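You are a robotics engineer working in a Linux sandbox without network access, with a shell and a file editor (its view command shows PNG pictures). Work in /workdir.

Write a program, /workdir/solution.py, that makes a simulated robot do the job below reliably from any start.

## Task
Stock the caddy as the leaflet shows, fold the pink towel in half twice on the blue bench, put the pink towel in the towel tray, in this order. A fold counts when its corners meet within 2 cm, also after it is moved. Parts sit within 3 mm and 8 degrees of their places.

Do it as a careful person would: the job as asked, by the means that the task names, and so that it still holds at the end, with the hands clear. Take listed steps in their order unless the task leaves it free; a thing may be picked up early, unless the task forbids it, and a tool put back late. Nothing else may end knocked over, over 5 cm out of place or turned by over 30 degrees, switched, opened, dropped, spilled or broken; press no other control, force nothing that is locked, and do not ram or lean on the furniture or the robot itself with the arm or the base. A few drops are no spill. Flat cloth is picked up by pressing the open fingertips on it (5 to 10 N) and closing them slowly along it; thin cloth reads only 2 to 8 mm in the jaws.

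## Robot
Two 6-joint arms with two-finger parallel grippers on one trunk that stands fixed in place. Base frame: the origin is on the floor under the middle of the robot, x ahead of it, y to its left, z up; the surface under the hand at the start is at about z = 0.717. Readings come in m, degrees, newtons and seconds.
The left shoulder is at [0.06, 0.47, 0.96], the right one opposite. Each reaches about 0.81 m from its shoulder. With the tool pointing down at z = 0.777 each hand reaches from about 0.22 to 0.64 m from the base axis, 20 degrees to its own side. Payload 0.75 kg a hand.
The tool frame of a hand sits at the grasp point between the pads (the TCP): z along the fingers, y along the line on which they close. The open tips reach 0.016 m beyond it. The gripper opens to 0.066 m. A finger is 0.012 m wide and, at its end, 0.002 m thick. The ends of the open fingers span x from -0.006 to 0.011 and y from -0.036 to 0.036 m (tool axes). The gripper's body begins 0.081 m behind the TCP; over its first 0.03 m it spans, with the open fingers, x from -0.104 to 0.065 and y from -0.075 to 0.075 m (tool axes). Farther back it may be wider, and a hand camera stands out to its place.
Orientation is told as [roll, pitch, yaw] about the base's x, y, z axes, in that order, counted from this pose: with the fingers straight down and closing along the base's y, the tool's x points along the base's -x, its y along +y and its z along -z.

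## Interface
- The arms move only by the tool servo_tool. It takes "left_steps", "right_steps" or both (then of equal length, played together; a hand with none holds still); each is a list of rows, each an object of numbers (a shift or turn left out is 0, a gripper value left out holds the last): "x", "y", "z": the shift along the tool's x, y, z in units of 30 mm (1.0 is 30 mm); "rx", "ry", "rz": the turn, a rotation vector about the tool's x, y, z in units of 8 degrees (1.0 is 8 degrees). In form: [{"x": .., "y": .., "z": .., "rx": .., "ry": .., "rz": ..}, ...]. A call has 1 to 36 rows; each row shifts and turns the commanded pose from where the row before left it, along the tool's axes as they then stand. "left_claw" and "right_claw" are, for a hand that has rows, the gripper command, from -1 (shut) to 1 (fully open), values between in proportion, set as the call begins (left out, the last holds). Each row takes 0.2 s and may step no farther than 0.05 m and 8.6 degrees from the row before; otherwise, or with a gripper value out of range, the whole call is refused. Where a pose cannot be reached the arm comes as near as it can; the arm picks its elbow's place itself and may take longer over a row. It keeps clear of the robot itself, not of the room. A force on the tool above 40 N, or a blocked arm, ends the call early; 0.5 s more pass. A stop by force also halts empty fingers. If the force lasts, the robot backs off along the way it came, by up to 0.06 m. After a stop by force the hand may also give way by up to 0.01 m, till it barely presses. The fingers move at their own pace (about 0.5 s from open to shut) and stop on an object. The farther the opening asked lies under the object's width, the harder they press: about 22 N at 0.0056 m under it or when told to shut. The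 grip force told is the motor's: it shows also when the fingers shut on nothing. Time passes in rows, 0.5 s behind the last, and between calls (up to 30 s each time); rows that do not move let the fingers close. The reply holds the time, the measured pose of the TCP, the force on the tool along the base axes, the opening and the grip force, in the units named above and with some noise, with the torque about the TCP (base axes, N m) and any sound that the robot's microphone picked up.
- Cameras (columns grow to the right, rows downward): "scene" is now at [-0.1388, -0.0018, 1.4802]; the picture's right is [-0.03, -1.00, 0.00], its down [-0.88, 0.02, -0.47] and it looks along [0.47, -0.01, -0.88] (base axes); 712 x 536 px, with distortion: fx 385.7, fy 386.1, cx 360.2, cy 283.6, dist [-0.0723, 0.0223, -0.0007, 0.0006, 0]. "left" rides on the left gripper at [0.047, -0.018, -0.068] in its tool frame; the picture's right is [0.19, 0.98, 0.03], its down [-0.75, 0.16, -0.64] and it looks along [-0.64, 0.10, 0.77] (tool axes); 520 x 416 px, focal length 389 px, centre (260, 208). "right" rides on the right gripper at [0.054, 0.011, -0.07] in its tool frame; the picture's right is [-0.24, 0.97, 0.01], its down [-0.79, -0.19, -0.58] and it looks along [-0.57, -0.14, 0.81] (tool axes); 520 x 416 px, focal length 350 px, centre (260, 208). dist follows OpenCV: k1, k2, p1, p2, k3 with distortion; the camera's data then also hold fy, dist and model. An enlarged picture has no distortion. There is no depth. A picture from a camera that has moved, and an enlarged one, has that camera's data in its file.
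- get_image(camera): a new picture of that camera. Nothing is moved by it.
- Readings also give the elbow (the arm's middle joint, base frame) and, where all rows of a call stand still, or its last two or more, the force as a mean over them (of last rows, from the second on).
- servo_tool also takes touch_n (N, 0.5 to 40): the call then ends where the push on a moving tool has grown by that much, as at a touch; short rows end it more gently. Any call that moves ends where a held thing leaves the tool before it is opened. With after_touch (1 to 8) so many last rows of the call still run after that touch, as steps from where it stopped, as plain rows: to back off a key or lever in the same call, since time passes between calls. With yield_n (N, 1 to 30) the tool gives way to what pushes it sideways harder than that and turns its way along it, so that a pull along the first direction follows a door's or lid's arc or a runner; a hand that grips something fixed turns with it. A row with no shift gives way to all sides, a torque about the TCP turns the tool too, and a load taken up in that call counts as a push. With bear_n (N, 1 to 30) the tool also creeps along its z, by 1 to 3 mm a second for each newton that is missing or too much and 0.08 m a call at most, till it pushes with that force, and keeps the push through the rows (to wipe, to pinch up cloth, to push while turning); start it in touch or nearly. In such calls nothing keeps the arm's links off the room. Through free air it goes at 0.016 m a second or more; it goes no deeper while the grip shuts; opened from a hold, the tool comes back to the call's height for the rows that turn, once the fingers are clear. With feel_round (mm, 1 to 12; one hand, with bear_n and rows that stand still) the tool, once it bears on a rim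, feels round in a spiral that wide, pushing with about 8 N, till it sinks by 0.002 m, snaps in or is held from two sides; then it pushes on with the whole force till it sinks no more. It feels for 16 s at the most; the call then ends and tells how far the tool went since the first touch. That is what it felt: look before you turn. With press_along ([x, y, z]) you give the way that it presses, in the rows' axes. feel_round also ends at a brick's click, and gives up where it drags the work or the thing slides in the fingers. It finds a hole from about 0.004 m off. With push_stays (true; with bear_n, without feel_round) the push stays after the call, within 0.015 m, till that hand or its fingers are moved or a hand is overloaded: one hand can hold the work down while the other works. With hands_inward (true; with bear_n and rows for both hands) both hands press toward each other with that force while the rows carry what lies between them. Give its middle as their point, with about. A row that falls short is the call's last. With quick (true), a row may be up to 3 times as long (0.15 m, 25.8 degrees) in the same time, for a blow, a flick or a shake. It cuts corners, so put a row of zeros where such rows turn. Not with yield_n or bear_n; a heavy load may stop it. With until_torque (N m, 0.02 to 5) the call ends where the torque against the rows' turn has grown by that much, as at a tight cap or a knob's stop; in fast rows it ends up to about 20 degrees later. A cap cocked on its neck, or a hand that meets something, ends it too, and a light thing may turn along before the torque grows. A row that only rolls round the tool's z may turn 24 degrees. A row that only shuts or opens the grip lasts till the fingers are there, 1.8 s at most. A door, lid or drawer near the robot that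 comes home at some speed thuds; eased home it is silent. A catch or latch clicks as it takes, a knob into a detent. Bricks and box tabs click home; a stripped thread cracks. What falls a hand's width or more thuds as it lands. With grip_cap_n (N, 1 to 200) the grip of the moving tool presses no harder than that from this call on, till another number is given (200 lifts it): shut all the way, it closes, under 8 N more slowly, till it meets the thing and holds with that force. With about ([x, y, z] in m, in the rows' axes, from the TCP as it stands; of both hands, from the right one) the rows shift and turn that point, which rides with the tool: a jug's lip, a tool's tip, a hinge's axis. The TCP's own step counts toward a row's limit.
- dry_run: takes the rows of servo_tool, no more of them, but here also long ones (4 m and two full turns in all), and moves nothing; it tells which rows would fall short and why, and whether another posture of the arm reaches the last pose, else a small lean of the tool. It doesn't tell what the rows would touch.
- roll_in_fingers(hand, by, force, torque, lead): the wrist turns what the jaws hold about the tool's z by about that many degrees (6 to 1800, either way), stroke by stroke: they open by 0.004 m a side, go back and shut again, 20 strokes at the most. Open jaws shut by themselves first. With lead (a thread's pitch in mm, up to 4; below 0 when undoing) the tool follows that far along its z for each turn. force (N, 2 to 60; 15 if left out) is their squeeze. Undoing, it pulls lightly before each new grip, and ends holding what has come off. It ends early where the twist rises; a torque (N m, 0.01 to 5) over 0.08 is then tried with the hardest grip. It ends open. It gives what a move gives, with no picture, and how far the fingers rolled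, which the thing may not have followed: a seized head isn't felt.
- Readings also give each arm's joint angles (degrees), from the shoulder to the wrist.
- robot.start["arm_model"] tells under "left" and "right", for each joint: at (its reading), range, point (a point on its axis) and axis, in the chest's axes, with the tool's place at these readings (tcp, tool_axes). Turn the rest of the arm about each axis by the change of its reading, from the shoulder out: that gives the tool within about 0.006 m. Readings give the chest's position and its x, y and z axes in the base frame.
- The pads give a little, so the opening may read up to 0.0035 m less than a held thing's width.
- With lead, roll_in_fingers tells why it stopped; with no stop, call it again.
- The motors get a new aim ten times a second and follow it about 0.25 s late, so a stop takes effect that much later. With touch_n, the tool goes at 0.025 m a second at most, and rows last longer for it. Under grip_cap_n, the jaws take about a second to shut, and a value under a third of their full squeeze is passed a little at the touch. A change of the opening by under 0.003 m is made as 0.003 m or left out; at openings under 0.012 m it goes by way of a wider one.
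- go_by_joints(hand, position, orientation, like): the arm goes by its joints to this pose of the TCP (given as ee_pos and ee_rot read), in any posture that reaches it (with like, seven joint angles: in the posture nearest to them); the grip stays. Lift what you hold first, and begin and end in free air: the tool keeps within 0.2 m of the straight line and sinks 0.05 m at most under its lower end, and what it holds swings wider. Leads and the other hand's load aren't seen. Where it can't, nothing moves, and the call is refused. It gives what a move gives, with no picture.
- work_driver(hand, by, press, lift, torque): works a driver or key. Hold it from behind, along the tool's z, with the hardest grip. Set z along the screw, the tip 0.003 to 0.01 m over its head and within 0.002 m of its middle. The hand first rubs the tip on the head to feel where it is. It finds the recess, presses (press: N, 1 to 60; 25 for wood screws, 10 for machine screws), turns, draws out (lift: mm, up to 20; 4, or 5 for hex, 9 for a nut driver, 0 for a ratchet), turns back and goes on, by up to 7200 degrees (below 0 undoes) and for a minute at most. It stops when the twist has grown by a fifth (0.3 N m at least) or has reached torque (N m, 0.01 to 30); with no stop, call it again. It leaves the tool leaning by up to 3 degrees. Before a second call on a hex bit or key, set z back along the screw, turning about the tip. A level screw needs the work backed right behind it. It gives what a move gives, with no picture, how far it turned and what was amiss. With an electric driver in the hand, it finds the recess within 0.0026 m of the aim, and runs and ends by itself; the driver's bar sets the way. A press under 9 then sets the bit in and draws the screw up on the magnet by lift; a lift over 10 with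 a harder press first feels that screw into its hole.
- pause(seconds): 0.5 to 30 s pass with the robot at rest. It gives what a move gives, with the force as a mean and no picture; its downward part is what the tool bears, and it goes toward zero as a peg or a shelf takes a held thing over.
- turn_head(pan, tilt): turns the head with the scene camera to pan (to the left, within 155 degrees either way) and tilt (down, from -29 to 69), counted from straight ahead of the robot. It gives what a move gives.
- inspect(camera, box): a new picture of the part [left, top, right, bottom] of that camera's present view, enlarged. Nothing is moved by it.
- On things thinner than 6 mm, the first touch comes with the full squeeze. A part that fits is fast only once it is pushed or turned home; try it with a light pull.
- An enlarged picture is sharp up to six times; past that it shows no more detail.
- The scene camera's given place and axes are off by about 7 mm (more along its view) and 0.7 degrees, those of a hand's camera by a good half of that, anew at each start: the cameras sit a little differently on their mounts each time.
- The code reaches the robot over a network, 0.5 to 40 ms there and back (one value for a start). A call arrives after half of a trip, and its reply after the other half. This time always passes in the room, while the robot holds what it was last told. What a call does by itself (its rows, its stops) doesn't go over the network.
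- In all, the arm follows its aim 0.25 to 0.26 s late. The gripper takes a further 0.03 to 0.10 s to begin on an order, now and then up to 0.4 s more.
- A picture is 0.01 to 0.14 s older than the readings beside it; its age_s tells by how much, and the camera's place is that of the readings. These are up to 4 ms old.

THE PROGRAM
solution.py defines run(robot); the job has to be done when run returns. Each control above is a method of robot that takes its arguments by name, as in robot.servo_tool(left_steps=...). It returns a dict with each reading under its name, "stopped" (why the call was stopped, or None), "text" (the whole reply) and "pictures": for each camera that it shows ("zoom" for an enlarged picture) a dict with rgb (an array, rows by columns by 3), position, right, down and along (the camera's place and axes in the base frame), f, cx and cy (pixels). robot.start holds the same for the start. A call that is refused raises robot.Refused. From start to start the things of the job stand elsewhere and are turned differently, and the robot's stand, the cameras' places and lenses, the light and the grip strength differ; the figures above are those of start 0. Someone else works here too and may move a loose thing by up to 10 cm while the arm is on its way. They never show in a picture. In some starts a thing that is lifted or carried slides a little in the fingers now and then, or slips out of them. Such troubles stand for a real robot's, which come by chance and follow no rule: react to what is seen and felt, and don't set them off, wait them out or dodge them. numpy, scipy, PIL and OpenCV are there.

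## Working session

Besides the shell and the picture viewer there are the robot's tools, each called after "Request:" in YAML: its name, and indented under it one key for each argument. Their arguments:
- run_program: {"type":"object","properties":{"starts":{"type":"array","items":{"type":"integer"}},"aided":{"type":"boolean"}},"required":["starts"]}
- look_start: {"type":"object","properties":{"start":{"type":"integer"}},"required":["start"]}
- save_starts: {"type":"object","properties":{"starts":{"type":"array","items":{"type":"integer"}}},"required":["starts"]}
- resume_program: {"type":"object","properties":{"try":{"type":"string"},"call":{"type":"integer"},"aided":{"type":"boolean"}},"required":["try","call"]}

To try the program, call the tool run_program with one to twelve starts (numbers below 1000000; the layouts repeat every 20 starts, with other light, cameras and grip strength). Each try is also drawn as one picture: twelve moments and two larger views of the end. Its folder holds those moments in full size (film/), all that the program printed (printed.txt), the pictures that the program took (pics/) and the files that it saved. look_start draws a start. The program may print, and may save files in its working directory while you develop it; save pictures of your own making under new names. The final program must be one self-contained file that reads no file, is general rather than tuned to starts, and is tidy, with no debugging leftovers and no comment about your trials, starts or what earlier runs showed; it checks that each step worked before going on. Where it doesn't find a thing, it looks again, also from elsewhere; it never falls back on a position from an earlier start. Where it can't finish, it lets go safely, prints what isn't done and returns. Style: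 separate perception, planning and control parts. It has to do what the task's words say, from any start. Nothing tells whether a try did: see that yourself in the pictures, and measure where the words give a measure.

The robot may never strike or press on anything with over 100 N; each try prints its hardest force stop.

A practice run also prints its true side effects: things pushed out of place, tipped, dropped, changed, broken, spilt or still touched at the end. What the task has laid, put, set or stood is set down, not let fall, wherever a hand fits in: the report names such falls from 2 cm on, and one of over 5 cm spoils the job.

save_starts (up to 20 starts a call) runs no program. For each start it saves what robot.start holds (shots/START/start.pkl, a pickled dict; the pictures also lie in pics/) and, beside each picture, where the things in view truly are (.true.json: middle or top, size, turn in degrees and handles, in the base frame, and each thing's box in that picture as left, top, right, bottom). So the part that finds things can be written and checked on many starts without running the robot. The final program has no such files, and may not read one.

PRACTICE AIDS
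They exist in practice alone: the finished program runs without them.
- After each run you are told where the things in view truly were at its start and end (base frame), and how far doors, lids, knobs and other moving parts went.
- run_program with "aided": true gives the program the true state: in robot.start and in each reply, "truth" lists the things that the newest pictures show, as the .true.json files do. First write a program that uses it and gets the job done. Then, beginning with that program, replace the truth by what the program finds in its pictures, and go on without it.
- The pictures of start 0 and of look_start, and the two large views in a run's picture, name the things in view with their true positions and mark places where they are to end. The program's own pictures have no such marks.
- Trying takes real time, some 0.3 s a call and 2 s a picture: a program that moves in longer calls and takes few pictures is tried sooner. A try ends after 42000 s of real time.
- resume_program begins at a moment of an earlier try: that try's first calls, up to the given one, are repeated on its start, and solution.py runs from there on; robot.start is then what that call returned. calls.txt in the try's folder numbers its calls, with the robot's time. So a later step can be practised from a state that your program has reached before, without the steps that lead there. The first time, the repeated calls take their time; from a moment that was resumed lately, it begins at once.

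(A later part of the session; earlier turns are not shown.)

Request:
run_program:
  starts: [0,14,18,10]
  aided: true

```text
start 0: the program ran to its end; ended at 131 s after 100 calls; force stops 0; side effects: none; picture: runs/008_start0/film.png
truly, at the start (base frame, m): mouthwash beaker middle [0.434, 0.26, 0.76], turned -88.0 degrees; polish tub middle [0.4, 0.427, 0.746], turned 99.0 degrees; brushing timer middle [0.434, 0.386, 0.76], turned 143.0 degrees; microbrush tube middle [0.345, 0.469, 0.757], turned -87.0 degrees; mixing pot middle [0.302, 0.408, 0.743], turned -8.0 degrees; mixing pot middle [0.276, 0.317, 0.743], turned 96.0 degrees; varnish bottle middle [0.354, 0.378, 0.755], turned -130.0 degrees; varnish bottle middle [0.366, 0.258, 0.755], turned -88.0 degrees; floss dispenser middle [0.32, 0.334, 0.748], turned 26.0 degrees; pink towel middle [0.467, 0.018, 0.72], its own corners [[0.307, 0.171, 0.72], [0.315, -0.131, 0.721], [0.619, -0.129, 0.72], [0.611, 0.174, 0.72]], 100% lying open; blue bench top [0.592, 0.018, 0.717], turned -88.0 degrees; towel tray top [0.433, -0.288, 0.721], turned -81.0 degrees; hygiene set-up board middle [0.435, 0.347, 0.721], turned -88.0 degrees; hygiene caddy middle [0.541, 0.351, 0.737], turned -88.0 degrees; towel tray middle [0.433, -0.288, 0.728], turned -81.0 degrees
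truly, at the end (base frame, m): mouthwash beaker middle [0.434, 0.26, 0.76], turned -88.0 degrees; polish tub middle [0.4, 0.427, 0.746], turned 99.0 degrees; brushing timer middle [0.434, 0.386, 0.76], turned 143.0 degrees; microbrush tube middle [0.345, 0.469, 0.757], turned -87.0 degrees; mixing pot middle [0.302, 0.408, 0.743], turned -8.0 degrees; mixing pot middle [0.276, 0.317, 0.743], turned 96.0 degrees; varnish bottle middle [0.354, 0.378, 0.755], turned -130.0 degrees; varnish bottle middle [0.366, 0.258, 0.755], turned -88.0 degrees; floss dispenser middle [0.32, 0.334, 0.748], turned 26.0 degrees; pink towel middle [0.467, 0.018, 0.72], its own corners [[0.307, 0.171, 0.72], [0.315, -0.131, 0.721], [0.619, -0.129, 0.72], [0.611, 0.174, 0.72]], 100% lying open; blue bench top [0.592, 0.018, 0.717], turned -88.0 degrees; towel tray top [0.433, -0.288, 0.721], turned -81.0 degrees; hygiene set-up board middle [0.435, 0.347, 0.721], turned -88.0 degrees; towel tray middle [0.433, -0.288, 0.728], turned -81.0 degrees; hygiene caddy middle [0.541, 0.351, 0.737], turned -88.0 degrees

start 14: the program ran to its end; ended at 93 s after 79 calls; force stops 0; side effects: none; picture: runs/008_start14/film.png
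truly, at the start (base frame, m): mouthwash beaker middle [0.45, 0.255, 0.766], turned -83.0 degrees; polish tub middle [0.443, 0.421, 0.75], turned -3.0 degrees; brushing timer middle [0.421, 0.363, 0.765], turned 175.0 degrees; microbrush tube middle [0.369, 0.429, 0.762], turned 104.0 degrees; mixing pot middle [0.297, 0.424, 0.747], turned 100.0 degrees; mixing pot middle [0.335, 0.224, 0.747], turned 64.0 degrees; varnish bottle middle [0.344, 0.329, 0.76], turned 165.0 degrees; varnish bottle middle [0.377, 0.246, 0.76], turned -83.0 degrees; floss dispenser middle [0.288, 0.287, 0.752], turned 54.0 degrees; pink towel middle [0.505, 0.011, 0.722], its own corners [[0.332, 0.15, 0.722], [0.366, -0.151, 0.723], [0.668, -0.124, 0.722], [0.635, 0.177, 0.722]], 100% lying open; blue bench top [0.629, 0.02, 0.719], turned -83.0 degrees; towel tray top [0.567, -0.314, 0.723], turned -80.0 degrees; hygiene set-up board middle [0.446, 0.336, 0.723], turned -83.0 degrees; hygiene caddy middle [0.561, 0.349, 0.74], turned -83.0 degrees; towel tray middle [0.567, -0.314, 0.728], turned -80.0 degrees
truly, at the end (base frame, m): mouthwash beaker middle [0.45, 0.255, 0.766], turned -83.0 degrees; polish tub middle [0.443, 0.421, 0.75], turned -3.0 degrees; brushing timer middle [0.421, 0.363, 0.765], turned 175.0 degrees; microbrush tube middle [0.369, 0.429, 0.762], turned 104.0 degrees; mixing pot middle [0.297, 0.424, 0.747], turned 100.0 degrees; mixing pot middle [0.335, 0.224, 0.747], turned 64.0 degrees; varnish bottle middle [0.344, 0.329, 0.76], turned 165.0 degrees; varnish bottle middle [0.377, 0.246, 0.76], turned -83.0 degrees; floss dispenser middle [0.288, 0.287, 0.752], turned 54.0 degrees; pink towel middle [0.505, 0.011, 0.722], its own corners [[0.332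, 0.15, 0.722], [0.366, -0.151, 0.723], [0.668, -0.124, 0.722], [0.635, 0.177, 0.722]], 100% lying open; blue bench top [0.629, 0.02, 0.719], turned -83.0 degrees; towel tray top [0.567, -0.314, 0.723], turned -80.0 degrees; hygiene set-up board middle [0.446, 0.336, 0.723], turned -83.0 degrees; hygiene caddy middle [0.561, 0.349, 0.74], turned -83.0 degrees

start 18: the program ran to its end; ended at 30 s after 17 calls; force stops 0; side effects: none; picture: runs/008_start18/film.png
truly, at the start (base frame, m): mouthwash beaker middle [0.498, 0.259, 0.757], turned -96.0 degrees; polish tub middle [0.508, 0.4, 0.743], turned 95.0 degrees; brushing timer middle [0.521, 0.332, 0.756], turned 154.0 degrees; microbrush tube middle [0.403, 0.347, 0.754], turned 105.0 degrees; mixing pot middle [0.38, 0.434, 0.74], turned 142.0 degrees; mixing pot middle [0.34, 0.307, 0.74], turned 101.0 degrees; varnish bottle middle [0.456, 0.41, 0.752], turned 54.0 degrees; varnish bottle middle [0.423, 0.268, 0.752], turned -96.0 degrees; floss dispenser middle [0.345, 0.367, 0.745], turned 125.0 degrees; pink towel middle [0.496, 0.004, 0.718], its own corners [[0.359, 0.179, 0.718], [0.323, -0.122, 0.719], [0.624, -0.163, 0.718], [0.66, 0.137, 0.718]], 100% lying open; blue bench top [0.619, -0.014, 0.715], turned -96.0 degrees; hygiene set-up board middle [0.511, 0.335, 0.719], turned -96.0 degrees; hygiene caddy middle [0.628, 0.322, 0.735], turned -96.0 degrees; towel tray middle [0.465, -0.328, 0.726], turned -84.0 degrees
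truly, at the end (base frame, m): mouthwash beaker middle [0.498, 0.259, 0.757], turned -96.0 degrees; polish tub middle [0.508, 0.4, 0.743], turned 95.0 degrees; brushing timer middle [0.521, 0.332, 0.756], turned 154.0 degrees; microbrush tube middle [0.403, 0.347, 0.754], turned 105.0 degrees; mixing pot middle [0.38, 0.434, 0.74], turned 142.0 degrees; mixing pot middle [0.34, 0.307, 0.74], turned 101.0 degrees; varnish bottle middle [0.456, 0.41, 0.752], turned 54.0 degrees; varnish bottle middle [0.423, 0.268, 0.752], turned -96.0 degrees; floss dispenser middle [0.345, 0.367, 0.745], turned 125.0 degrees; pink towel middle [0.496, 0.004, 0.718], its own corners [[0.359, 0.179, 0.718], [0.323, -0.122, 0.719], [0.624, -0.163, 0.718], [0.66, 0.137, 0.718]], 100% lying open; blue bench top [0.619, -0.014, 0.715], turned -96.0 degrees; towel tray top [0.465, -0.328, 0.72], turned -84.0 degrees; towel tray middle [0.465, -0.328, 0.726], turned -84.0 degrees
Traceback (most recent call last):
  File "solution.py", line 774, in run
    _run(spy)
    ~~~~^^^^^
  File "solution.py", line 735, in run
    caddy,views=measure_caddy(arm);KEEP['left']=arm.body.errors;KEEP['caddy']=(caddy.frame,caddy.scale)
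                ~~~~~~~~~~~~~^^^^^
  File "solution.py", line 709, in measure_caddy
    view, caddy = search_caddy(arm)
                  ~~~~~~~~~~~~^^^^^
  File "solution.py", line 702, in search_caddy
    raise Failure("the caddy was not found")
<run_path>.Failure: the caddy was not found

start 10: the program ran to its end; ended at 90 s after 79 calls; force stops 0; side effects: none; picture: runs/008_start10/film.png
truly, at the start (base frame, m): mouthwash beaker middle [0.432, 0.282, 0.764], turned -89.0 degrees; polish tub middle [0.447, 0.37, 0.75], turned 130.0 degrees; brushing timer middle [0.362, 0.453, 0.763], turned 148.0 degrees; microbrush tube middle [0.357, 0.41, 0.76], turned -146.0 degrees; mixing pot middle [0.256, 0.431, 0.747], turned 135.0 degrees; mixing pot middle [0.288, 0.289, 0.747], turned 65.0 degrees; varnish bottle middle [0.322, 0.364, 0.758], turned 122.0 degrees; varnish bottle middle [0.281, 0.329, 0.758], turned -166.0 degrees; floss dispenser middle [0.391, 0.444, 0.751], turned -107.0 degrees; pink towel middle [0.462, 0.03, 0.724], its own corners [[0.304, 0.185, 0.724], [0.308, -0.117, 0.726], [0.611, -0.12, 0.724], [0.608, 0.183, 0.724]], 100% lying open; blue bench top [0.587, 0.027, 0.721], turned -89.0 degrees; hygiene set-up board middle [0.435, 0.359, 0.725], turned -89.0 degrees; hygiene caddy middle [0.548, 0.362, 0.741], turned -89.0 degrees
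truly, at the end (base frame, m): mouthwash beaker middle [0.432, 0.282, 0.764], turned -89.0 degrees; polish tub middle [0.447, 0.37, 0.75], turned 130.0 degrees; brushing timer middle [0.362, 0.453, 0.763], turned 148.0 degrees; microbrush tube middle [0.357, 0.41, 0.76], turned -146.0 degrees; mixing pot middle [0.256, 0.431, 0.747], turned 135.0 degrees; mixing pot middle [0.288, 0.289, 0.747], turned 65.0 degrees; varnish bottle middle [0.322, 0.364, 0.758], turned 122.0 degrees; varnish bottle middle [0.281, 0.329, 0.758], turned -166.0 degrees; floss dispenser middle [0.391, 0.444, 0.751], turned -107.0 degrees; pink towel middle [0.462, 0.03, 0.724], its own corners [[0.304, 0.185, 0.724], [0.308, -0.117, 0.726], [0.611, -0.12, 0.724], [0.608, 0.183, 0.724]], 100% lying open; blue bench top [0.587, 0.027, 0.721], turned -89.0 degrees; towel tray top [0.587, -0.276, 0.725], turned -85.0 degrees; hygiene set-up board middle [0.435, 0.359, 0.725], turned -89.0 degrees; hygiene caddy middle [0.548, 0.362, 0.741], turned -89.0 degrees
```

```bash
cd /workdir; cat runs/008*/out.txt | cut -c1-400
```

```text
[15 27s] calib 8 0.2963 [ 0.0028  0.4694 -0.1397 -1.6441  0.4115 -0.3224] [-0.0034 -0.0008  0.006   0.0017 -0.0047 -0.0051] Caddy(frame=array([[ 0.9994, -0.0351,  0.    ,  0.5396],        [ 0.0351,  0.9994,  0.    ,  0.3561],        [ 0.    ,  0.    ,  1.    ,  0.7461],        [ 0.    ,  0.    ,  0.    ,  1.    ]]), scale=np.float64(0.9652976151620767))
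[30 46s] [[ 0.3  0.2  0.4  0.4  1.3  1.6  0.1]  [ 0.5 -0.4 -1.  -1.  -0.7 -0.7  0.8]]
[41 59s] [[ 3.   3.9  0.8  1.5  1.5  1.7  1. ]  [ 0.2 -1.3 -1.2 -0.3 -0.2 -0.2 -0.5]]
[52 72s] [[ 0.9  2.   2.5  1.   1.   0.2  0.2]  [ 1.2 -0.8 -1.1 -1.3 -1.3 -1.2 -1.2]]
[63 86s] [[ 1.2  1.7  2.4  1.3  0.9  0.9  1. ]  [ 1.4 -0.7 -2.  -1.3 -1.2 -1.2 -1.1]]
[74 100s] [[ 1.1  1.   0.8  0.8  0.8  1.7  1.8]  [ 1.1 -0.3 -0.4 -0.4 -0.4 -1.5 -1.5]]
[85 113s] [[ 3.   1.   0.6  1.   1.1  1.8  2.1]  [ 1.2 -0.6 -0.8 -0.8 -0.7 -0.7 -0.7]]
[96 127s] [[ 1.4  1.1  1.7  2.4  0.9  0.9  0.9]  [ 0.7  0.7 -1.2 -0.6 -1.  -0.8 -0.5]]
[100 131s] wall 113.1831 cpu 3.6514
[15 26s] calib 8 0.1172 [-0.0207 -0.3578 -0.027   0.7057 -0.7996 -2.2409] [ 0.002  -0.0016  0.0039 -0.0032  0.0014 -0.0056] Caddy(frame=array([[ 1.    , -0.0067,  0.    ,  0.5515],        [ 0.0067,  1.    ,  0.    ,  0.3589],        [ 0.    ,  0.    ,  1.    ,  0.7558],        [ 0.    ,  0.    ,  0.    ,  1.    ]]), scale=np.float64(0.9459793824538475))
[30 46s] [[ 3.3  1.   1.1  1.6  2.3  2.   2.1]  [ 0.6 -0.3 -1.5 -2.2 -2.5 -2.2 -2.2]]
[38 53s] [[ 2.5  2.6  2.1  1.2  1.4  2.   1.4]  [-0.3 -0.8 -1.3 -1.4 -1.5 -1.3 -1.2]]
[46 60s] [[ 2.8  0.6  0.6  0.2  1.3  2.5  1.5]  [-0.5 -0.7 -0.7 -0.8 -1.3 -1.3 -1.5]]
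[54 68s] [[ 0.9  0.7  0.7  0.7  1.4  2.3  1.2]  [ 3.2  0.2  0.   0.  -1.1 -1.1 -1. ]]
[62 75s] [[ 1.7  1.2  0.5  0.7  0.7  1.   0.8]  [-0.7 -0.7 -0.6 -0.6 -0.6 -0.6 -0.6]]
[70 82s] [[ 1.8  1.1  0.7  0.6  0.6  0.5  0.6]  [ 1.2  0.3  0.  -0.4 -0.4 -0.4 -0.2]]
[78 90s] [[ 4.4  2.2  1.4  1.5  1.5  0.5  1.2]  [ 1.2 -0.1 -1.3 -1.4 -1.2 -0.3 -0.4]]
[79 90s] wall 78.7328 cpu 3.1715
[15 27s] calib 8 0.202 [-0.0073 -0.3372  0.0299  2.3569  1.2166 -1.0244] [-0.0016  0.0011  0.0091 -0.0014 -0.0016  0.0043] Caddy(frame=array([[ 0.9955, -0.0943,  0.    ,  0.556 ],        [ 0.0943,  0.9955,  0.    ,  0.3406],        [ 0.    ,  0.    ,  1.    ,  0.7558],        [ 0.    ,  0.    ,  0.    ,  1.    ]]), scale=np.float64(1.0768471623455065))
[30 47s] [[ 0.8  0.6  1.9  1.7  1.6  1.1  0.7]  [ 2.   0.9 -1.1 -1.3 -2.  -1.5 -1.4]]
[38 55s] [[ 1.3  1.9  2.9  2.4  0.5  0.6  1. ]  [ 1.5 -1.4 -1.4 -1.4 -0.3 -0.1 -0.2]]
[46 62s] [[ 1.8  2.2  2.6  2.3  1.6  0.1  0.7]  [ 1.2 -0.4 -0.4 -0.7 -1.5 -0.4 -0.3]]
[54 70s] [[ 3.   0.9  1.3  2.8  2.   0.3  0.4]  [-0.3 -0.5 -1.5 -1.3 -1.7 -0.7 -0.2]]
[62 77s] [[ 1.3  0.6  0.6  1.1  1.1  1.2  0.2]  [ 3.2  0.9 -0.7 -0.7 -0.7 -0.9 -0.9]]
[70 85s] [[ 3.7  1.4  0.5  0.5  1.7  1.3  1.3]  [ 1.8  0.8  0.1 -0.  -0.8 -0.8 -0.8]]
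[78 93s] [[ 1.9  0.9  0.7  0.5  0.5  1.5  1.7]  [ 0.8  0.5 -0.4 -0.4 -0.4 -1.  -0.8]]
[79 93s] wall 81.4231 cpu 3.218
[16 30s] !! None {'left hand out of reach, approached as far as the arm can': 'row 13 (row 13: joint 5 at its end (1 is at the shoulder); short by 0.011 m and 0.0 degrees)'}
[17 30s] Traceback (most recent call last): //   File "solution.py", line 774, in run //     _run(spy) //     ~~~~^^^^^ //   File "solution.py", line 735, in run //     caddy,views=measure_caddy(arm);KEEP['left']=arm.body.errors;KEEP['caddy']=(caddy.frame,caddy.scale) //                 ~~~~~~~~~~~~~^^^^^ //   File "solution.py", line 709, in measure_caddy //     view, caddy = search_caddy(arm) //
[17 30s] wall 30.5863 cpu 2.0926
```

```bash
cd /workdir && ls && wc -l src/*.py
```

```text
__pycache__
an1.py
an2.py
an3.py
build.sh
dev.py
devhook.py
ex1.py
exbase.py
lib.py
mont.py
pics
ringdev.py
runs
shots
solution.py
src
start0
tmp
   12 src/00_head.py
   38 src/05_models.py
  163 src/10_geometry.py
   88 src/20_view.py
  198 src/22_calib.py
   17 src/30_plan.py
  165 src/40_control.py
   50 src/50_task.py
  731 total
```

```bash
cd /workdir && cat src/00_head.py src/05_models.py src/10_geometry.py src/20_view.py
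```

```text
"""Stock the hygiene caddy, fold the pink towel twice and lay it in the towel tray."""

from dataclasses import dataclass
from itertools import combinations, product

import cv2
import numpy as np
from scipy import ndimage
from scipy.optimize import least_squares
from scipy.spatial.transform import Rotation


# ======================================================================
# Shapes of the gripper and of the things (metres; the caddy and its
# parts share one scale, which is measured at each start)
# ======================================================================

# The point midway between the fingertips' ends, in the tool frame.
TIP = np.array([0.0033, 0.0, 0.0163])
# Sections of a finger: distance behind its end, x from and to, y from and to beyond the opening.
FINGER_SECTIONS = ((0.0, -0.0016, 0.0083, 0.0, 0.0018),
                   (0.041, -0.0160, 0.0240, 0.004, 0.0200),
                   (0.058, -0.0230, 0.0330, 0.006, 0.0260),
                   (0.070, -0.0270, 0.0330, 0.007, 0.0270))
# Edges of a finger's outline as its camera sees it, with the finger on their one side.
FINGER_OUTLINE = (((0.0143, 0.0151, -0.0137), (0.0083, 0.00174, 0.0163)),
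                  ((0.0083, -0.0001, 0.0163), (-0.0016, -0.0001, 0.0163)),
                  ((-0.0016, -0.0001, 0.0163), (-0.01213, 0.00284, -0.0137)))
FULL_OPENING = 0.066
# How far the joints' readings and a camera's told mount may be off.
JOINT_SPREAD = np.radians([1.0, 0.5, 0.5, 4.0, 1.5, 3.0])
MOUNT_SPREAD = np.array([0.004, 0.004, 0.005, 0.007, 0.007, 0.007])

# Hue and its tolerance, in degrees.
HUES = {"blue": (220, 22), "green": (142, 28), "red": (2, 13), "yellow": (51, 13),
        "orange": (27, 11), "purple": (268, 24)}

# The caddy's frame: the middle of its top, x from its front to its back, y to its left.
CADDY_SIZE = np.array([0.120, 0.230, 0.024])
# Rings round the holes: colour, x, y, radius.
RINGS = (("blue", 0.02381, 0.07878, 0.02806), ("green", 0.02742, 0.01459, 0.02306),
         ("red", 0.02994, -0.03959, 0.01756), ("yellow", 0.03037, -0.08676, 0.01405),
         ("orange", -0.03505, 0.04113, 0.01557), ("orange", -0.03468, 0.00097, 0.01557),
         ("purple", -0.03229, -0.04218, 0.01907), ("purple", -0.03187, -0.08835, 0.01907))
RING_CENTRES = np.array([[x, y, 0.0] for _, x, y, _ in RINGS])

# Roughly the bench's height, as the task tells it; only a first guess for the search.
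TOLD_BENCH_HEIGHT = 0.717


# ======================================================================
# Geometry and kinematics
# ======================================================================

UP = np.array([0.0, 0.0, 1.0])
FINGERS_DOWN = np.diag([-1.0, 1.0, -1.0])


def unit(v):
    v = np.asarray(v, float)
    return v / np.maximum(np.linalg.norm(v, axis=-1, keepdims=True), 1e-12)


def wrap(angle, period=2 * np.pi):
    return (angle + period / 2) % period - period / 2


def heading(angle):
    return np.array([np.cos(angle), np.sin(angle), 0.0])


def bearing(v):
    return float(np.arctan2(v[1], v[0]))


def flat_distance(a, b):
    return float(np.hypot(a[0] - b[0], a[1] - b[1]))


def turn(rotvec):
    return cv2.Rodrigues(np.asarray(rotvec, float))[0]


def rotvec(rotation):
    return Rotation.from_matrix(rotation).as_rotvec()


def pose(position, rotation=np.eye(3)):
    T = np.eye(4)
    T[:3, :3], T[:3, 3] = rotation, position
    return T


def twist(six):
    return pose(six[:3], turn(six[3:6]))


def inverse(T):
    return pose(-T[:3, :3].T @ T[:3, 3], T[:3, :3].T)


def apply(T, points):
    return np.asarray(points, float) @ T[:3, :3].T + T[:3, 3]


def shifted(T, by):
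    return pose(T[:3, 3] + by, T[:3, :3])


def yaw_of(T):
    """The turn of a hand about the vertical, read from its closing line."""
    return float(np.arctan2(-T[0, 1], T[1, 1]))


def between(A, B, share):
    """A hand pose on the way from A to B; the wrist never turns through the back."""
    yaw_a, yaw_b = yaw_of(A), yaw_of(B)
    tilt_a, tilt_b = turn(-UP * yaw_a) @ A[:3, :3], turn(-UP * yaw_b) @ B[:3, :3]
    tilt = tilt_a @ turn(share * rotvec(tilt_a.T @ tilt_b))
    return pose(A[:3, 3] + share * (B[:3, 3] - A[:3, 3]),
                turn(UP * (yaw_a + share * (yaw_b - yaw_a))) @ tilt)


def hand_rotation(yaw, lean=0.0):
    """Fingers down, turned by yaw, their tips leaning ahead about the closing line."""
    return turn(UP * yaw) @ turn([0.0, -lean, 0.0]) @ FINGERS_DOWN


def circle(count):
    a = np.arange(count) * 2 * np.pi / count
    return np.stack([np.cos(a), np.sin(a), 0 * a], -1)


class Chain:
    """The six joints of one arm, from the robot's own arm model."""

    def __init__(self, model, chest):
        self.used = [i for i, axis in enumerate(model["axis"]) if np.any(axis)]
        self.axes = unit(np.array(model["axis"])[self.used]) @ chest[:3, :3].T
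        self.points = apply(chest, np.array(model["point"])[self.used])
        self.home = np.radians(model["at"])[self.used]
        self.limits = np.radians(model["range"])[self.used]
        tool = Rotation.from_matrix(np.array(model["tool_axes"]).T).as_matrix()
        self.tool = chest @ pose(model["tcp"], tool)
        self.shoulder = self.points[1]
        self.wrist_in_tool = apply(inverse(self.tool), self.points[4])
        self.stretch = (np.linalg.norm(self.points[2] - self.points[1])
                        + np.linalg.norm(self.points[4] - self.points[2]))

    def forward(self, q, jacobian=False):
        R, p = np.eye(3), np.zeros(3)
        axes, points = [], []
        for axis, point, angle in zip(self.axes, self.points, q - self.home):
            axes.append(R @ axis)
            points.append(R @ point + p)
            R = R @ turn(axis * angle)
            p = points[-1] - R @ point
        T = pose(p, R) @ self.tool
        if not jacobian:
            return T
        return T, np.vstack([np.cross(axes, T[:3, 3] - np.array(points)).T, np.array(axes).T])

    def solve(self, T, seed):
        q = np.array(seed, float)
        for _ in range(60):
            now, J = self.forward(q, True)
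            error = np.r_[T[:3, 3] - now[:3, 3], rotvec(T[:3, :3] @ now[:3, :3].T)]
            if np.abs(error).max() < 2e-6:
                break
            step = np.linalg.solve(J.T @ J + 1e-6 * np.eye(6), J.T @ error)
            q += step * min(1.0, 0.3 / np.abs(step).max())
        return q

    def spare_reach(self, T):
        """How much farther the wrist could be from the shoulder at this tool pose."""
        return self.stretch - np.linalg.norm(apply(T, self.wrist_in_tool) - self.shoulder)


class Body:
    """An arm as it truly is: its chain, its joints' offsets and its camera's mount."""

    def __init__(self, chain, told_mount):
        self.chain = chain
        self.told_mount = told_mount
        self.errors = np.zeros(12)

    def mount(self, errors=None):
        return self.told_mount @ twist((self.errors if errors is None else errors)[6:])

    def tool(self, joints, errors=None):
        return self.chain.forward(joints + (self.errors if errors is None else errors)[:6])

    def joints_for(self, T, seed):
        return self.chain.solve(T, seed + self.errors[:6]) - self.errors[:6]

    def reaches(self, T, spare=0.02):
        if self.chain.spare_reach(T) < spare:
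            return False
        q = self.joints_for(between(self.chain.tool, T, 0.5), self.chain.home)
        q = self.joints_for(T, q)
        inside = np.minimum(q - self.chain.limits[:, 0], self.chain.limits[:, 1] - q)
        return inside.min() > np.radians(3) and np.linalg.norm(self.tool(q) - T) < 1e-3


def finger_corners(opening, side):
    """Corners of one wedge-shaped finger's hull, in the tool frame."""
    corners = []
    for back, x_low, x_high, inner, outer in FINGER_SECTIONS:
        corners += [[x, side * (opening / 2 + y), TIP[2] - back]
                    for x in (x_low, x_high) for y in (inner, outer)]
    return np.array(corners)


# ======================================================================
# Perception: pictures
# ======================================================================

def told_camera(picture):
    axes = np.array([picture["right"], picture["down"], picture["along"]]).T
    return pose(picture["position"], Rotation.from_matrix(axes).as_matrix())


def sample(image, pixels):
    """Bilinear values of an image at a two-dimensional array of pixels; zero outside."""
    pixels = np.clip(pixels, -1e4, 1e4).astype(np.float32)
    return cv2.remap(image, pixels[..., 0], pixels[..., 1], cv2.INTER_LINEAR)


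def to_hsv(rgb):
    return cv2.cvtColor(np.asarray(rgb, np.float32) / 255, cv2.COLOR_RGB2HSV)


def hue_match(hsv, hue, tolerance):
    return np.exp(-(wrap(hsv[..., 0] - hue, 360) / tolerance) ** 4)


def plane_grid(frame, half_x, half_y, cell):
    """Points of a level grid round a frame's origin; rows run along its x."""
    x, y = np.meshgrid(np.arange(-half_x, half_x + cell / 2, cell),
                       np.arange(-half_y, half_y + cell / 2, cell), indexing="ij")
    return apply(frame, np.stack([x, y, 0 * x], -1))


def peaks(score, spacing, least, count):
    found = np.argwhere((score == ndimage.maximum_filter(score, spacing)) & (score > least))
    return [tuple(p) for p in found[np.argsort(-score[tuple(found.T)])[:count]]]


def summit(rows, columns):
    """Where, between its samples, each row has the peak that lies at the given column."""
    r, c = np.arange(len(rows)), np.clip(columns, 1, rows.shape[1] - 2)
    bend = np.minimum(rows[r, c - 1] - 2 * rows[r, c] + rows[r, c + 1], -1e-9)
    return c + np.clip(0.5 * (rows[r, c - 1] - rows[r, c + 1]) / bend, -1, 1)


class View:
    """A picture of a hand's camera, placed by the present calibration of its arm."""

    def __init__(self, picture, body, joints, opening, balance):
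        self.rgb = np.asarray(picture["rgb"], np.float32) * np.asarray(balance, np.float32)
        self.focal = picture["f"]
        self.centre = np.array([picture["cx"], picture["cy"]]) - 0.5
        self.body, self.opening = body, opening
        self.joints = body.chain.solve(told_camera(picture) @ inverse(body.told_mount), joints)
        self.hsv = to_hsv(cv2.GaussianBlur(self.rgb, (0, 0), 0.7))
        self.tool = body.tool(self.joints)
        self.camera = self.tool @ body.mount()
        self.clear = self._beside_fingers()

    def _beside_fingers(self):
        """One where the picture shows the room, zero where it shows the own fingers."""
        covered = np.zeros(self.rgb.shape[:2], np.uint8)
        for side in (-1, 1):
            self.paint(covered, apply(self.tool, finger_corners(self.opening, side)))
        clear = 1 - cv2.dilate(covered, np.ones((7, 7), np.uint8)).astype(np.float32)
        clear[[0, -1]], clear[:, [0, -1]] = 0, 0
        return clear

    def project(self, points, camera=None):
        local = apply(inverse(self.camera if camera is None else camera), points)
        return local[..., :2] / np.maximum(local[..., 2:], 1e-3) * self.focal + self.centre

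    def on_level(self, pixels, height):
        """Where the rays of these pixels meet a level plane."""
        local = (np.asarray(pixels, float) - self.centre) / self.focal
        rays = np.concatenate([local, np.ones_like(local[..., :1])], -1) @ self.camera[:3, :3].T
        eye = self.camera[:3, 3]
        return eye + rays * (height - eye[2]) / np.minimum(rays[..., 2:], -1e-3)

    def paint(self, mask, points):
        """Fills the outline of a convex solid into a mask."""
        pixels = np.round(np.clip(self.project(points), -2e4, 2e4)).astype(np.int32)
        cv2.fillConvexPoly(mask, cv2.convexHull(pixels), 1)

    def across(self, points, tangents, camera=None):
        """The pixels of points on an edge, and the edge's normals in the picture."""
        pixels = self.project(points, camera)
        along = unit(self.project(points + 1e-4 * tangents, camera) - pixels)
        return pixels, along[:, ::-1] * [-1, 1]
```

```bash
cd /workdir && cat src/22_calib.py src/30_plan.py
```

```text
# ======================================================================
# Perception: the caddy, and the arms' calibration
# ======================================================================

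@dataclass
class Caddy:
    frame: np.ndarray
    scale: float

    @property
    def top(self):
        return self.frame[2, 3]

    @property
    def board_height(self):
        return self.top - CADDY_SIZE[2] * self.scale

    def point(self, local):
        return apply(self.frame, np.asarray(local) * self.scale)


def ring_strength(hsv, colour):
    return hue_match(hsv, HUES[colour][0], 1.2 * HUES[colour][1]) * hsv[..., 1] * hsv[..., 2]


def ring_candidates(view, grid, cell, scale):
    """For each ring of the caddy, the likeliest places on a level grid, as complex numbers."""
    hsv = to_hsv(sample(view.rgb, view.project(grid)))
    steps = np.arange(-22, 23) * cell
    distance = np.hypot(*np.meshgrid(steps, steps))
    found = []
    for colour, _, _, radius in RINGS:
        band = np.exp(-((distance - radius * scale) / 0.003) ** 2)
        hole = 1.0 * (distance < 0.7 * radius * scale)
        around = np.exp(-((distance - radius * scale - 0.007) / 0.002) ** 2)
        template = band / band.sum() - 0.7 * hole / hole.sum() - 0.4 * around / around.sum()
        score = cv2.filter2D(ring_strength(hsv, colour), -1, template)
        found.append([complex(*grid[p][:2]) for p in peaks(score, 9, 0.008, 5)])
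    return found


def match_rings(candidates, scale):
    """The largest set of candidates that lie to each other as the caddy's rings do."""
    model = (RING_CENTRES[:, 0] + 1j * RING_CENTRES[:, 1]) * scale
    best, best_score = {}, 0.0
    for i, j in combinations(range(len(RINGS)), 2):
        for a, b in product(candidates[i], candidates[j]):
            factor = (a - b) / (model[i] - model[j])
            if not 0.75 < abs(factor) < 1.3:
                continue
            matched, score = {}, 0.0
            for n, places in enumerate(candidates):
                misses = [abs(a + factor * (model[n] - model[i]) - p) for p in places]
                if misses and min(misses) < 0.012:
                    matched[n] = places[int(np.argmin(misses))]
                    score += 1 - min(misses) / 0.024
            if score > best_score:
                best, best_score = matched, score
    return best


def trace_rings(view, camera, scale, span):
    """Points on the rings (caddy frame), the pixels they show at, and the normals there.

    The camera is given in the caddy's frame; span is the search width in millimetres."""
    outward, steps = circle(40), np.arange(-span - 3, span + 3.01, 0.2)
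    aisle = np.array([[[-0.006, y, 0.0] for y in np.linspace(-0.05, 0.05, 20)]]) * scale
    slate = unit(np.median(sample(view.rgb, view.project(aisle, camera))[0], 0) + 1)
    traced, r = [], np.arange(len(outward))
    for colour, x, y, radius in RINGS:
        points = ([x, y, 0.0] + radius * outward) * scale
        pixels, normals = view.across(points, np.cross(UP, outward), camera)
        per_mm = np.abs(((view.project(points + 1e-3 * outward, camera) - pixels) * normals).sum(1))
        lines = pixels[:, None] + (normals * per_mm[:, None])[:, None] * steps[:, None]
        rgb = sample(view.rgb, lines)
        strength = ring_strength(to_hsv(rgb), colour)
        strong = strength.max(1) >= 0.5 * strength.max()
        paint = np.median(rgb[r, strength.argmax(1)][strong], 0)
        contrast = paint - (paint @ slate) * slate
        share = rgb @ (contrast / (contrast @ contrast + 1e-6))
        ridge = ndimage.gaussian_filter1d(share, 5, axis=1)
        at = ridge[:, 15:-15].argmax(1) + 15
        good = ((ridge[r, at] > 0.45) & (strength[r, at] > 0.06)
                & (np.abs(share[r, at - 14]) < 0.4) & (np.abs(share[r, at + 14]) < 0.4)
                & (rgb.max(2).min(1) > 0))
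        offset = (steps[0] + 0.2 * summit(ridge, at)) * per_mm
        traced.append((points[good], (pixels + normals * offset[:, None])[good], normals[good]))
    return [np.concatenate(part) for part in zip(*traced)]


def find_caddy(view, height, scale=1.0):
    """The caddy as this one view places it, or None."""
    ahead = view.on_level(view.centre * [1.0, 0.7], height)
    matched = match_rings(ring_candidates(view, plane_grid(pose(ahead), 0.36, 0.36, 0.002),
                                          0.002, scale), scale)
    if len(matched) < 4:
        return None
    model = RING_CENTRES[list(matched)] * scale
    places = np.array(list(matched.values()))
    flat = model[:, 0] + 1j * model[:, 1]
    rotation = turn(UP * np.angle(np.vdot(flat - flat.mean(), places - places.mean())))
    seen = np.stack([places.real, places.imag, np.full(len(places), height)], -1)
    camera = inverse(pose(seen.mean(0) - rotation @ model.mean(0), rotation)) @ view.camera
    pixels = view.project(seen)
    camera = camera @ twist(least_squares(
        lambda z: np.r_[(view.project(model, camera @ twist(z)) - pixels).ravel() / 2,
                        z[:3] / 0.03, z[3:] / 0.08], np.zeros(6), loss="soft_l1").x)
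    for span in (6, 3, 2):
        points, pixels, normals = trace_rings(view, camera, scale, span)
        if len(points) < 70:
            return None
        fit = least_squares(
            lambda z: ((view.project(points, camera @ twist(z)) - pixels) * normals).sum(1),
            np.zeros(6), loss="cauchy", f_scale=0.5)
        camera = camera @ twist(fit.x)
    if np.sum(np.abs(fit.fun) < 0.4) < 110:
        return None
    return Caddy(view.camera @ inverse(camera), scale)


def levelled(caddy):
    return Caddy(pose(caddy.frame[:3, 3], turn(UP * bearing(caddy.frame[:3, 0]))), caddy.scale)


def trace_fingers(views):
    """Points on the open fingers' outline (tool frame), their pixels and the normals there.

    The fingers are what stays dark in all of these views."""
    view = views[0]
    light = np.sort([v.rgb.max(2) for v in views], 0)[-2:].mean(0)
    points, tangents = [], []
    for side, (a, b) in product((-1, 1), FINGER_OUTLINE):
        a, b = ((np.array(p) + [0, view.opening / 2, 0]) * [1, side, 1] for p in (a, b))
        points.append(a + np.linspace(0.12, 0.88, 14)[:, None] * (b - a))
        tangents.append(np.tile(side * unit(b - a), (14, 1)))
    points, tangents = np.concatenate(points), np.concatenate(tangents)
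    change = np.zeros(6)
    for span in (45, 24, 12, 6, 3):
        pixels, normals = view.across(points, tangents, view.body.told_mount @ twist(change))
        steps = np.arange(-span, span + 0.01, 0.25)
        values = sample(light, pixels[:, None] + normals[:, None] * steps[:, None])
        if span > 6:
            values = np.minimum(values, 0.7 * np.percentile(light, 70))
        rise = ndimage.gaussian_filter1d(values, 4, axis=1, order=1)
        rise[ndimage.minimum_filter1d(values, 25, axis=1) == 0] = 0
        good = rise.max(1) > 1.0
        pixels = pixels + normals * (steps[0] + 0.25 * summit(rise, rise.argmax(1)))[:, None]
        edges = points[good], pixels[good], normals[good]
        change = least_squares(
            lambda z: np.r_[finger_misfit(view, edges, view.body.told_mount @ twist(z)),
                            z / MOUNT_SPREAD * span / 6],
            change, loss="cauchy", f_scale=span / 6, x_scale=MOUNT_SPREAD).x
    return edges


def finger_misfit(view, edges, mount):
    points, pixels, normals = edges
    return ((view.project(points, mount) - pixels) * normals).sum(1)


def calibrate(body, views, sightings, landmarks, spread):
    """Fits an arm's joint offsets and camera mount, together with the landmarks it saw.

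    sightings: (view, landmark numbers, pixels, their uncertainty). landmarks(z) gives the
    landmarks' places for unknowns z, which are expected within spread of zero. Returns z
    and the typical miss, in units of the uncertainty."""
    edges = trace_fingers(views)
    prior = np.r_[JOINT_SPREAD, MOUNT_SPREAD, spread]

    def misses(z):
        mount, places = body.mount(z[:12]), landmarks(z[12:])
        return np.concatenate([
            (view.project(places[which], body.tool(view.joints, z[:12]) @ mount) - pixels).ravel()
            / noise for view, which, pixels, noise in sightings])

    z = np.r_[body.errors, np.zeros(len(spread))]
    for loss in ("soft_l1", "cauchy"):
        z = least_squares(
            lambda z: np.r_[misses(z), finger_misfit(views[0], edges, body.mount(z[:12])) / 0.4,
                            z / prior], z, loss=loss, f_scale=3.0, x_scale=prior).x
    body.errors = z[:12]
    return z[12:], float(np.median(np.abs(misses(z))))


def calibrate_on_caddy(body, views, found):
    """Calibrates an arm on views of the caddy; found pairs views with their own finding."""
    guess = levelled(found[0][1])

    def caddy_for(z):
        return Caddy(guess.frame @ pose(z[:3], turn(UP * z[3])), guess.scale * (1 + z[4]))

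    sightings = [(view, slice(None), view.project(caddy.point(RING_CENTRES)), 0.6)
                 for view, caddy in found]
    z, miss = calibrate(body, views, sightings, lambda z: caddy_for(z).point(RING_CENTRES),
                        [0.1, 0.1, 0.05, 0.3, 0.08])
    return caddy_for(z), miss


# ======================================================================
# Planning: where to look from
# ======================================================================

def viewpoint(body, target, distance, yaw, lean, roll=0.0):
    """The hand pose (angles in degrees) whose camera sees the target between the fingertips."""
    rotation = hand_rotation(*np.radians([yaw, lean])) @ turn([np.radians(roll), 0.0, 0.0])
    eye = body.mount()[:3, 3]
    return pose(target - rotation @ (eye + distance * unit(TIP - eye)), rotation)


def parking_pose(body):
    """High beside the own shoulder, clear of the work and of the other arm."""
    shoulder = body.chain.shoulder
    return pose(shoulder + [0.25, 0.06 * np.sign(shoulder[1]), 0.06], hand_rotation(0.0))
```

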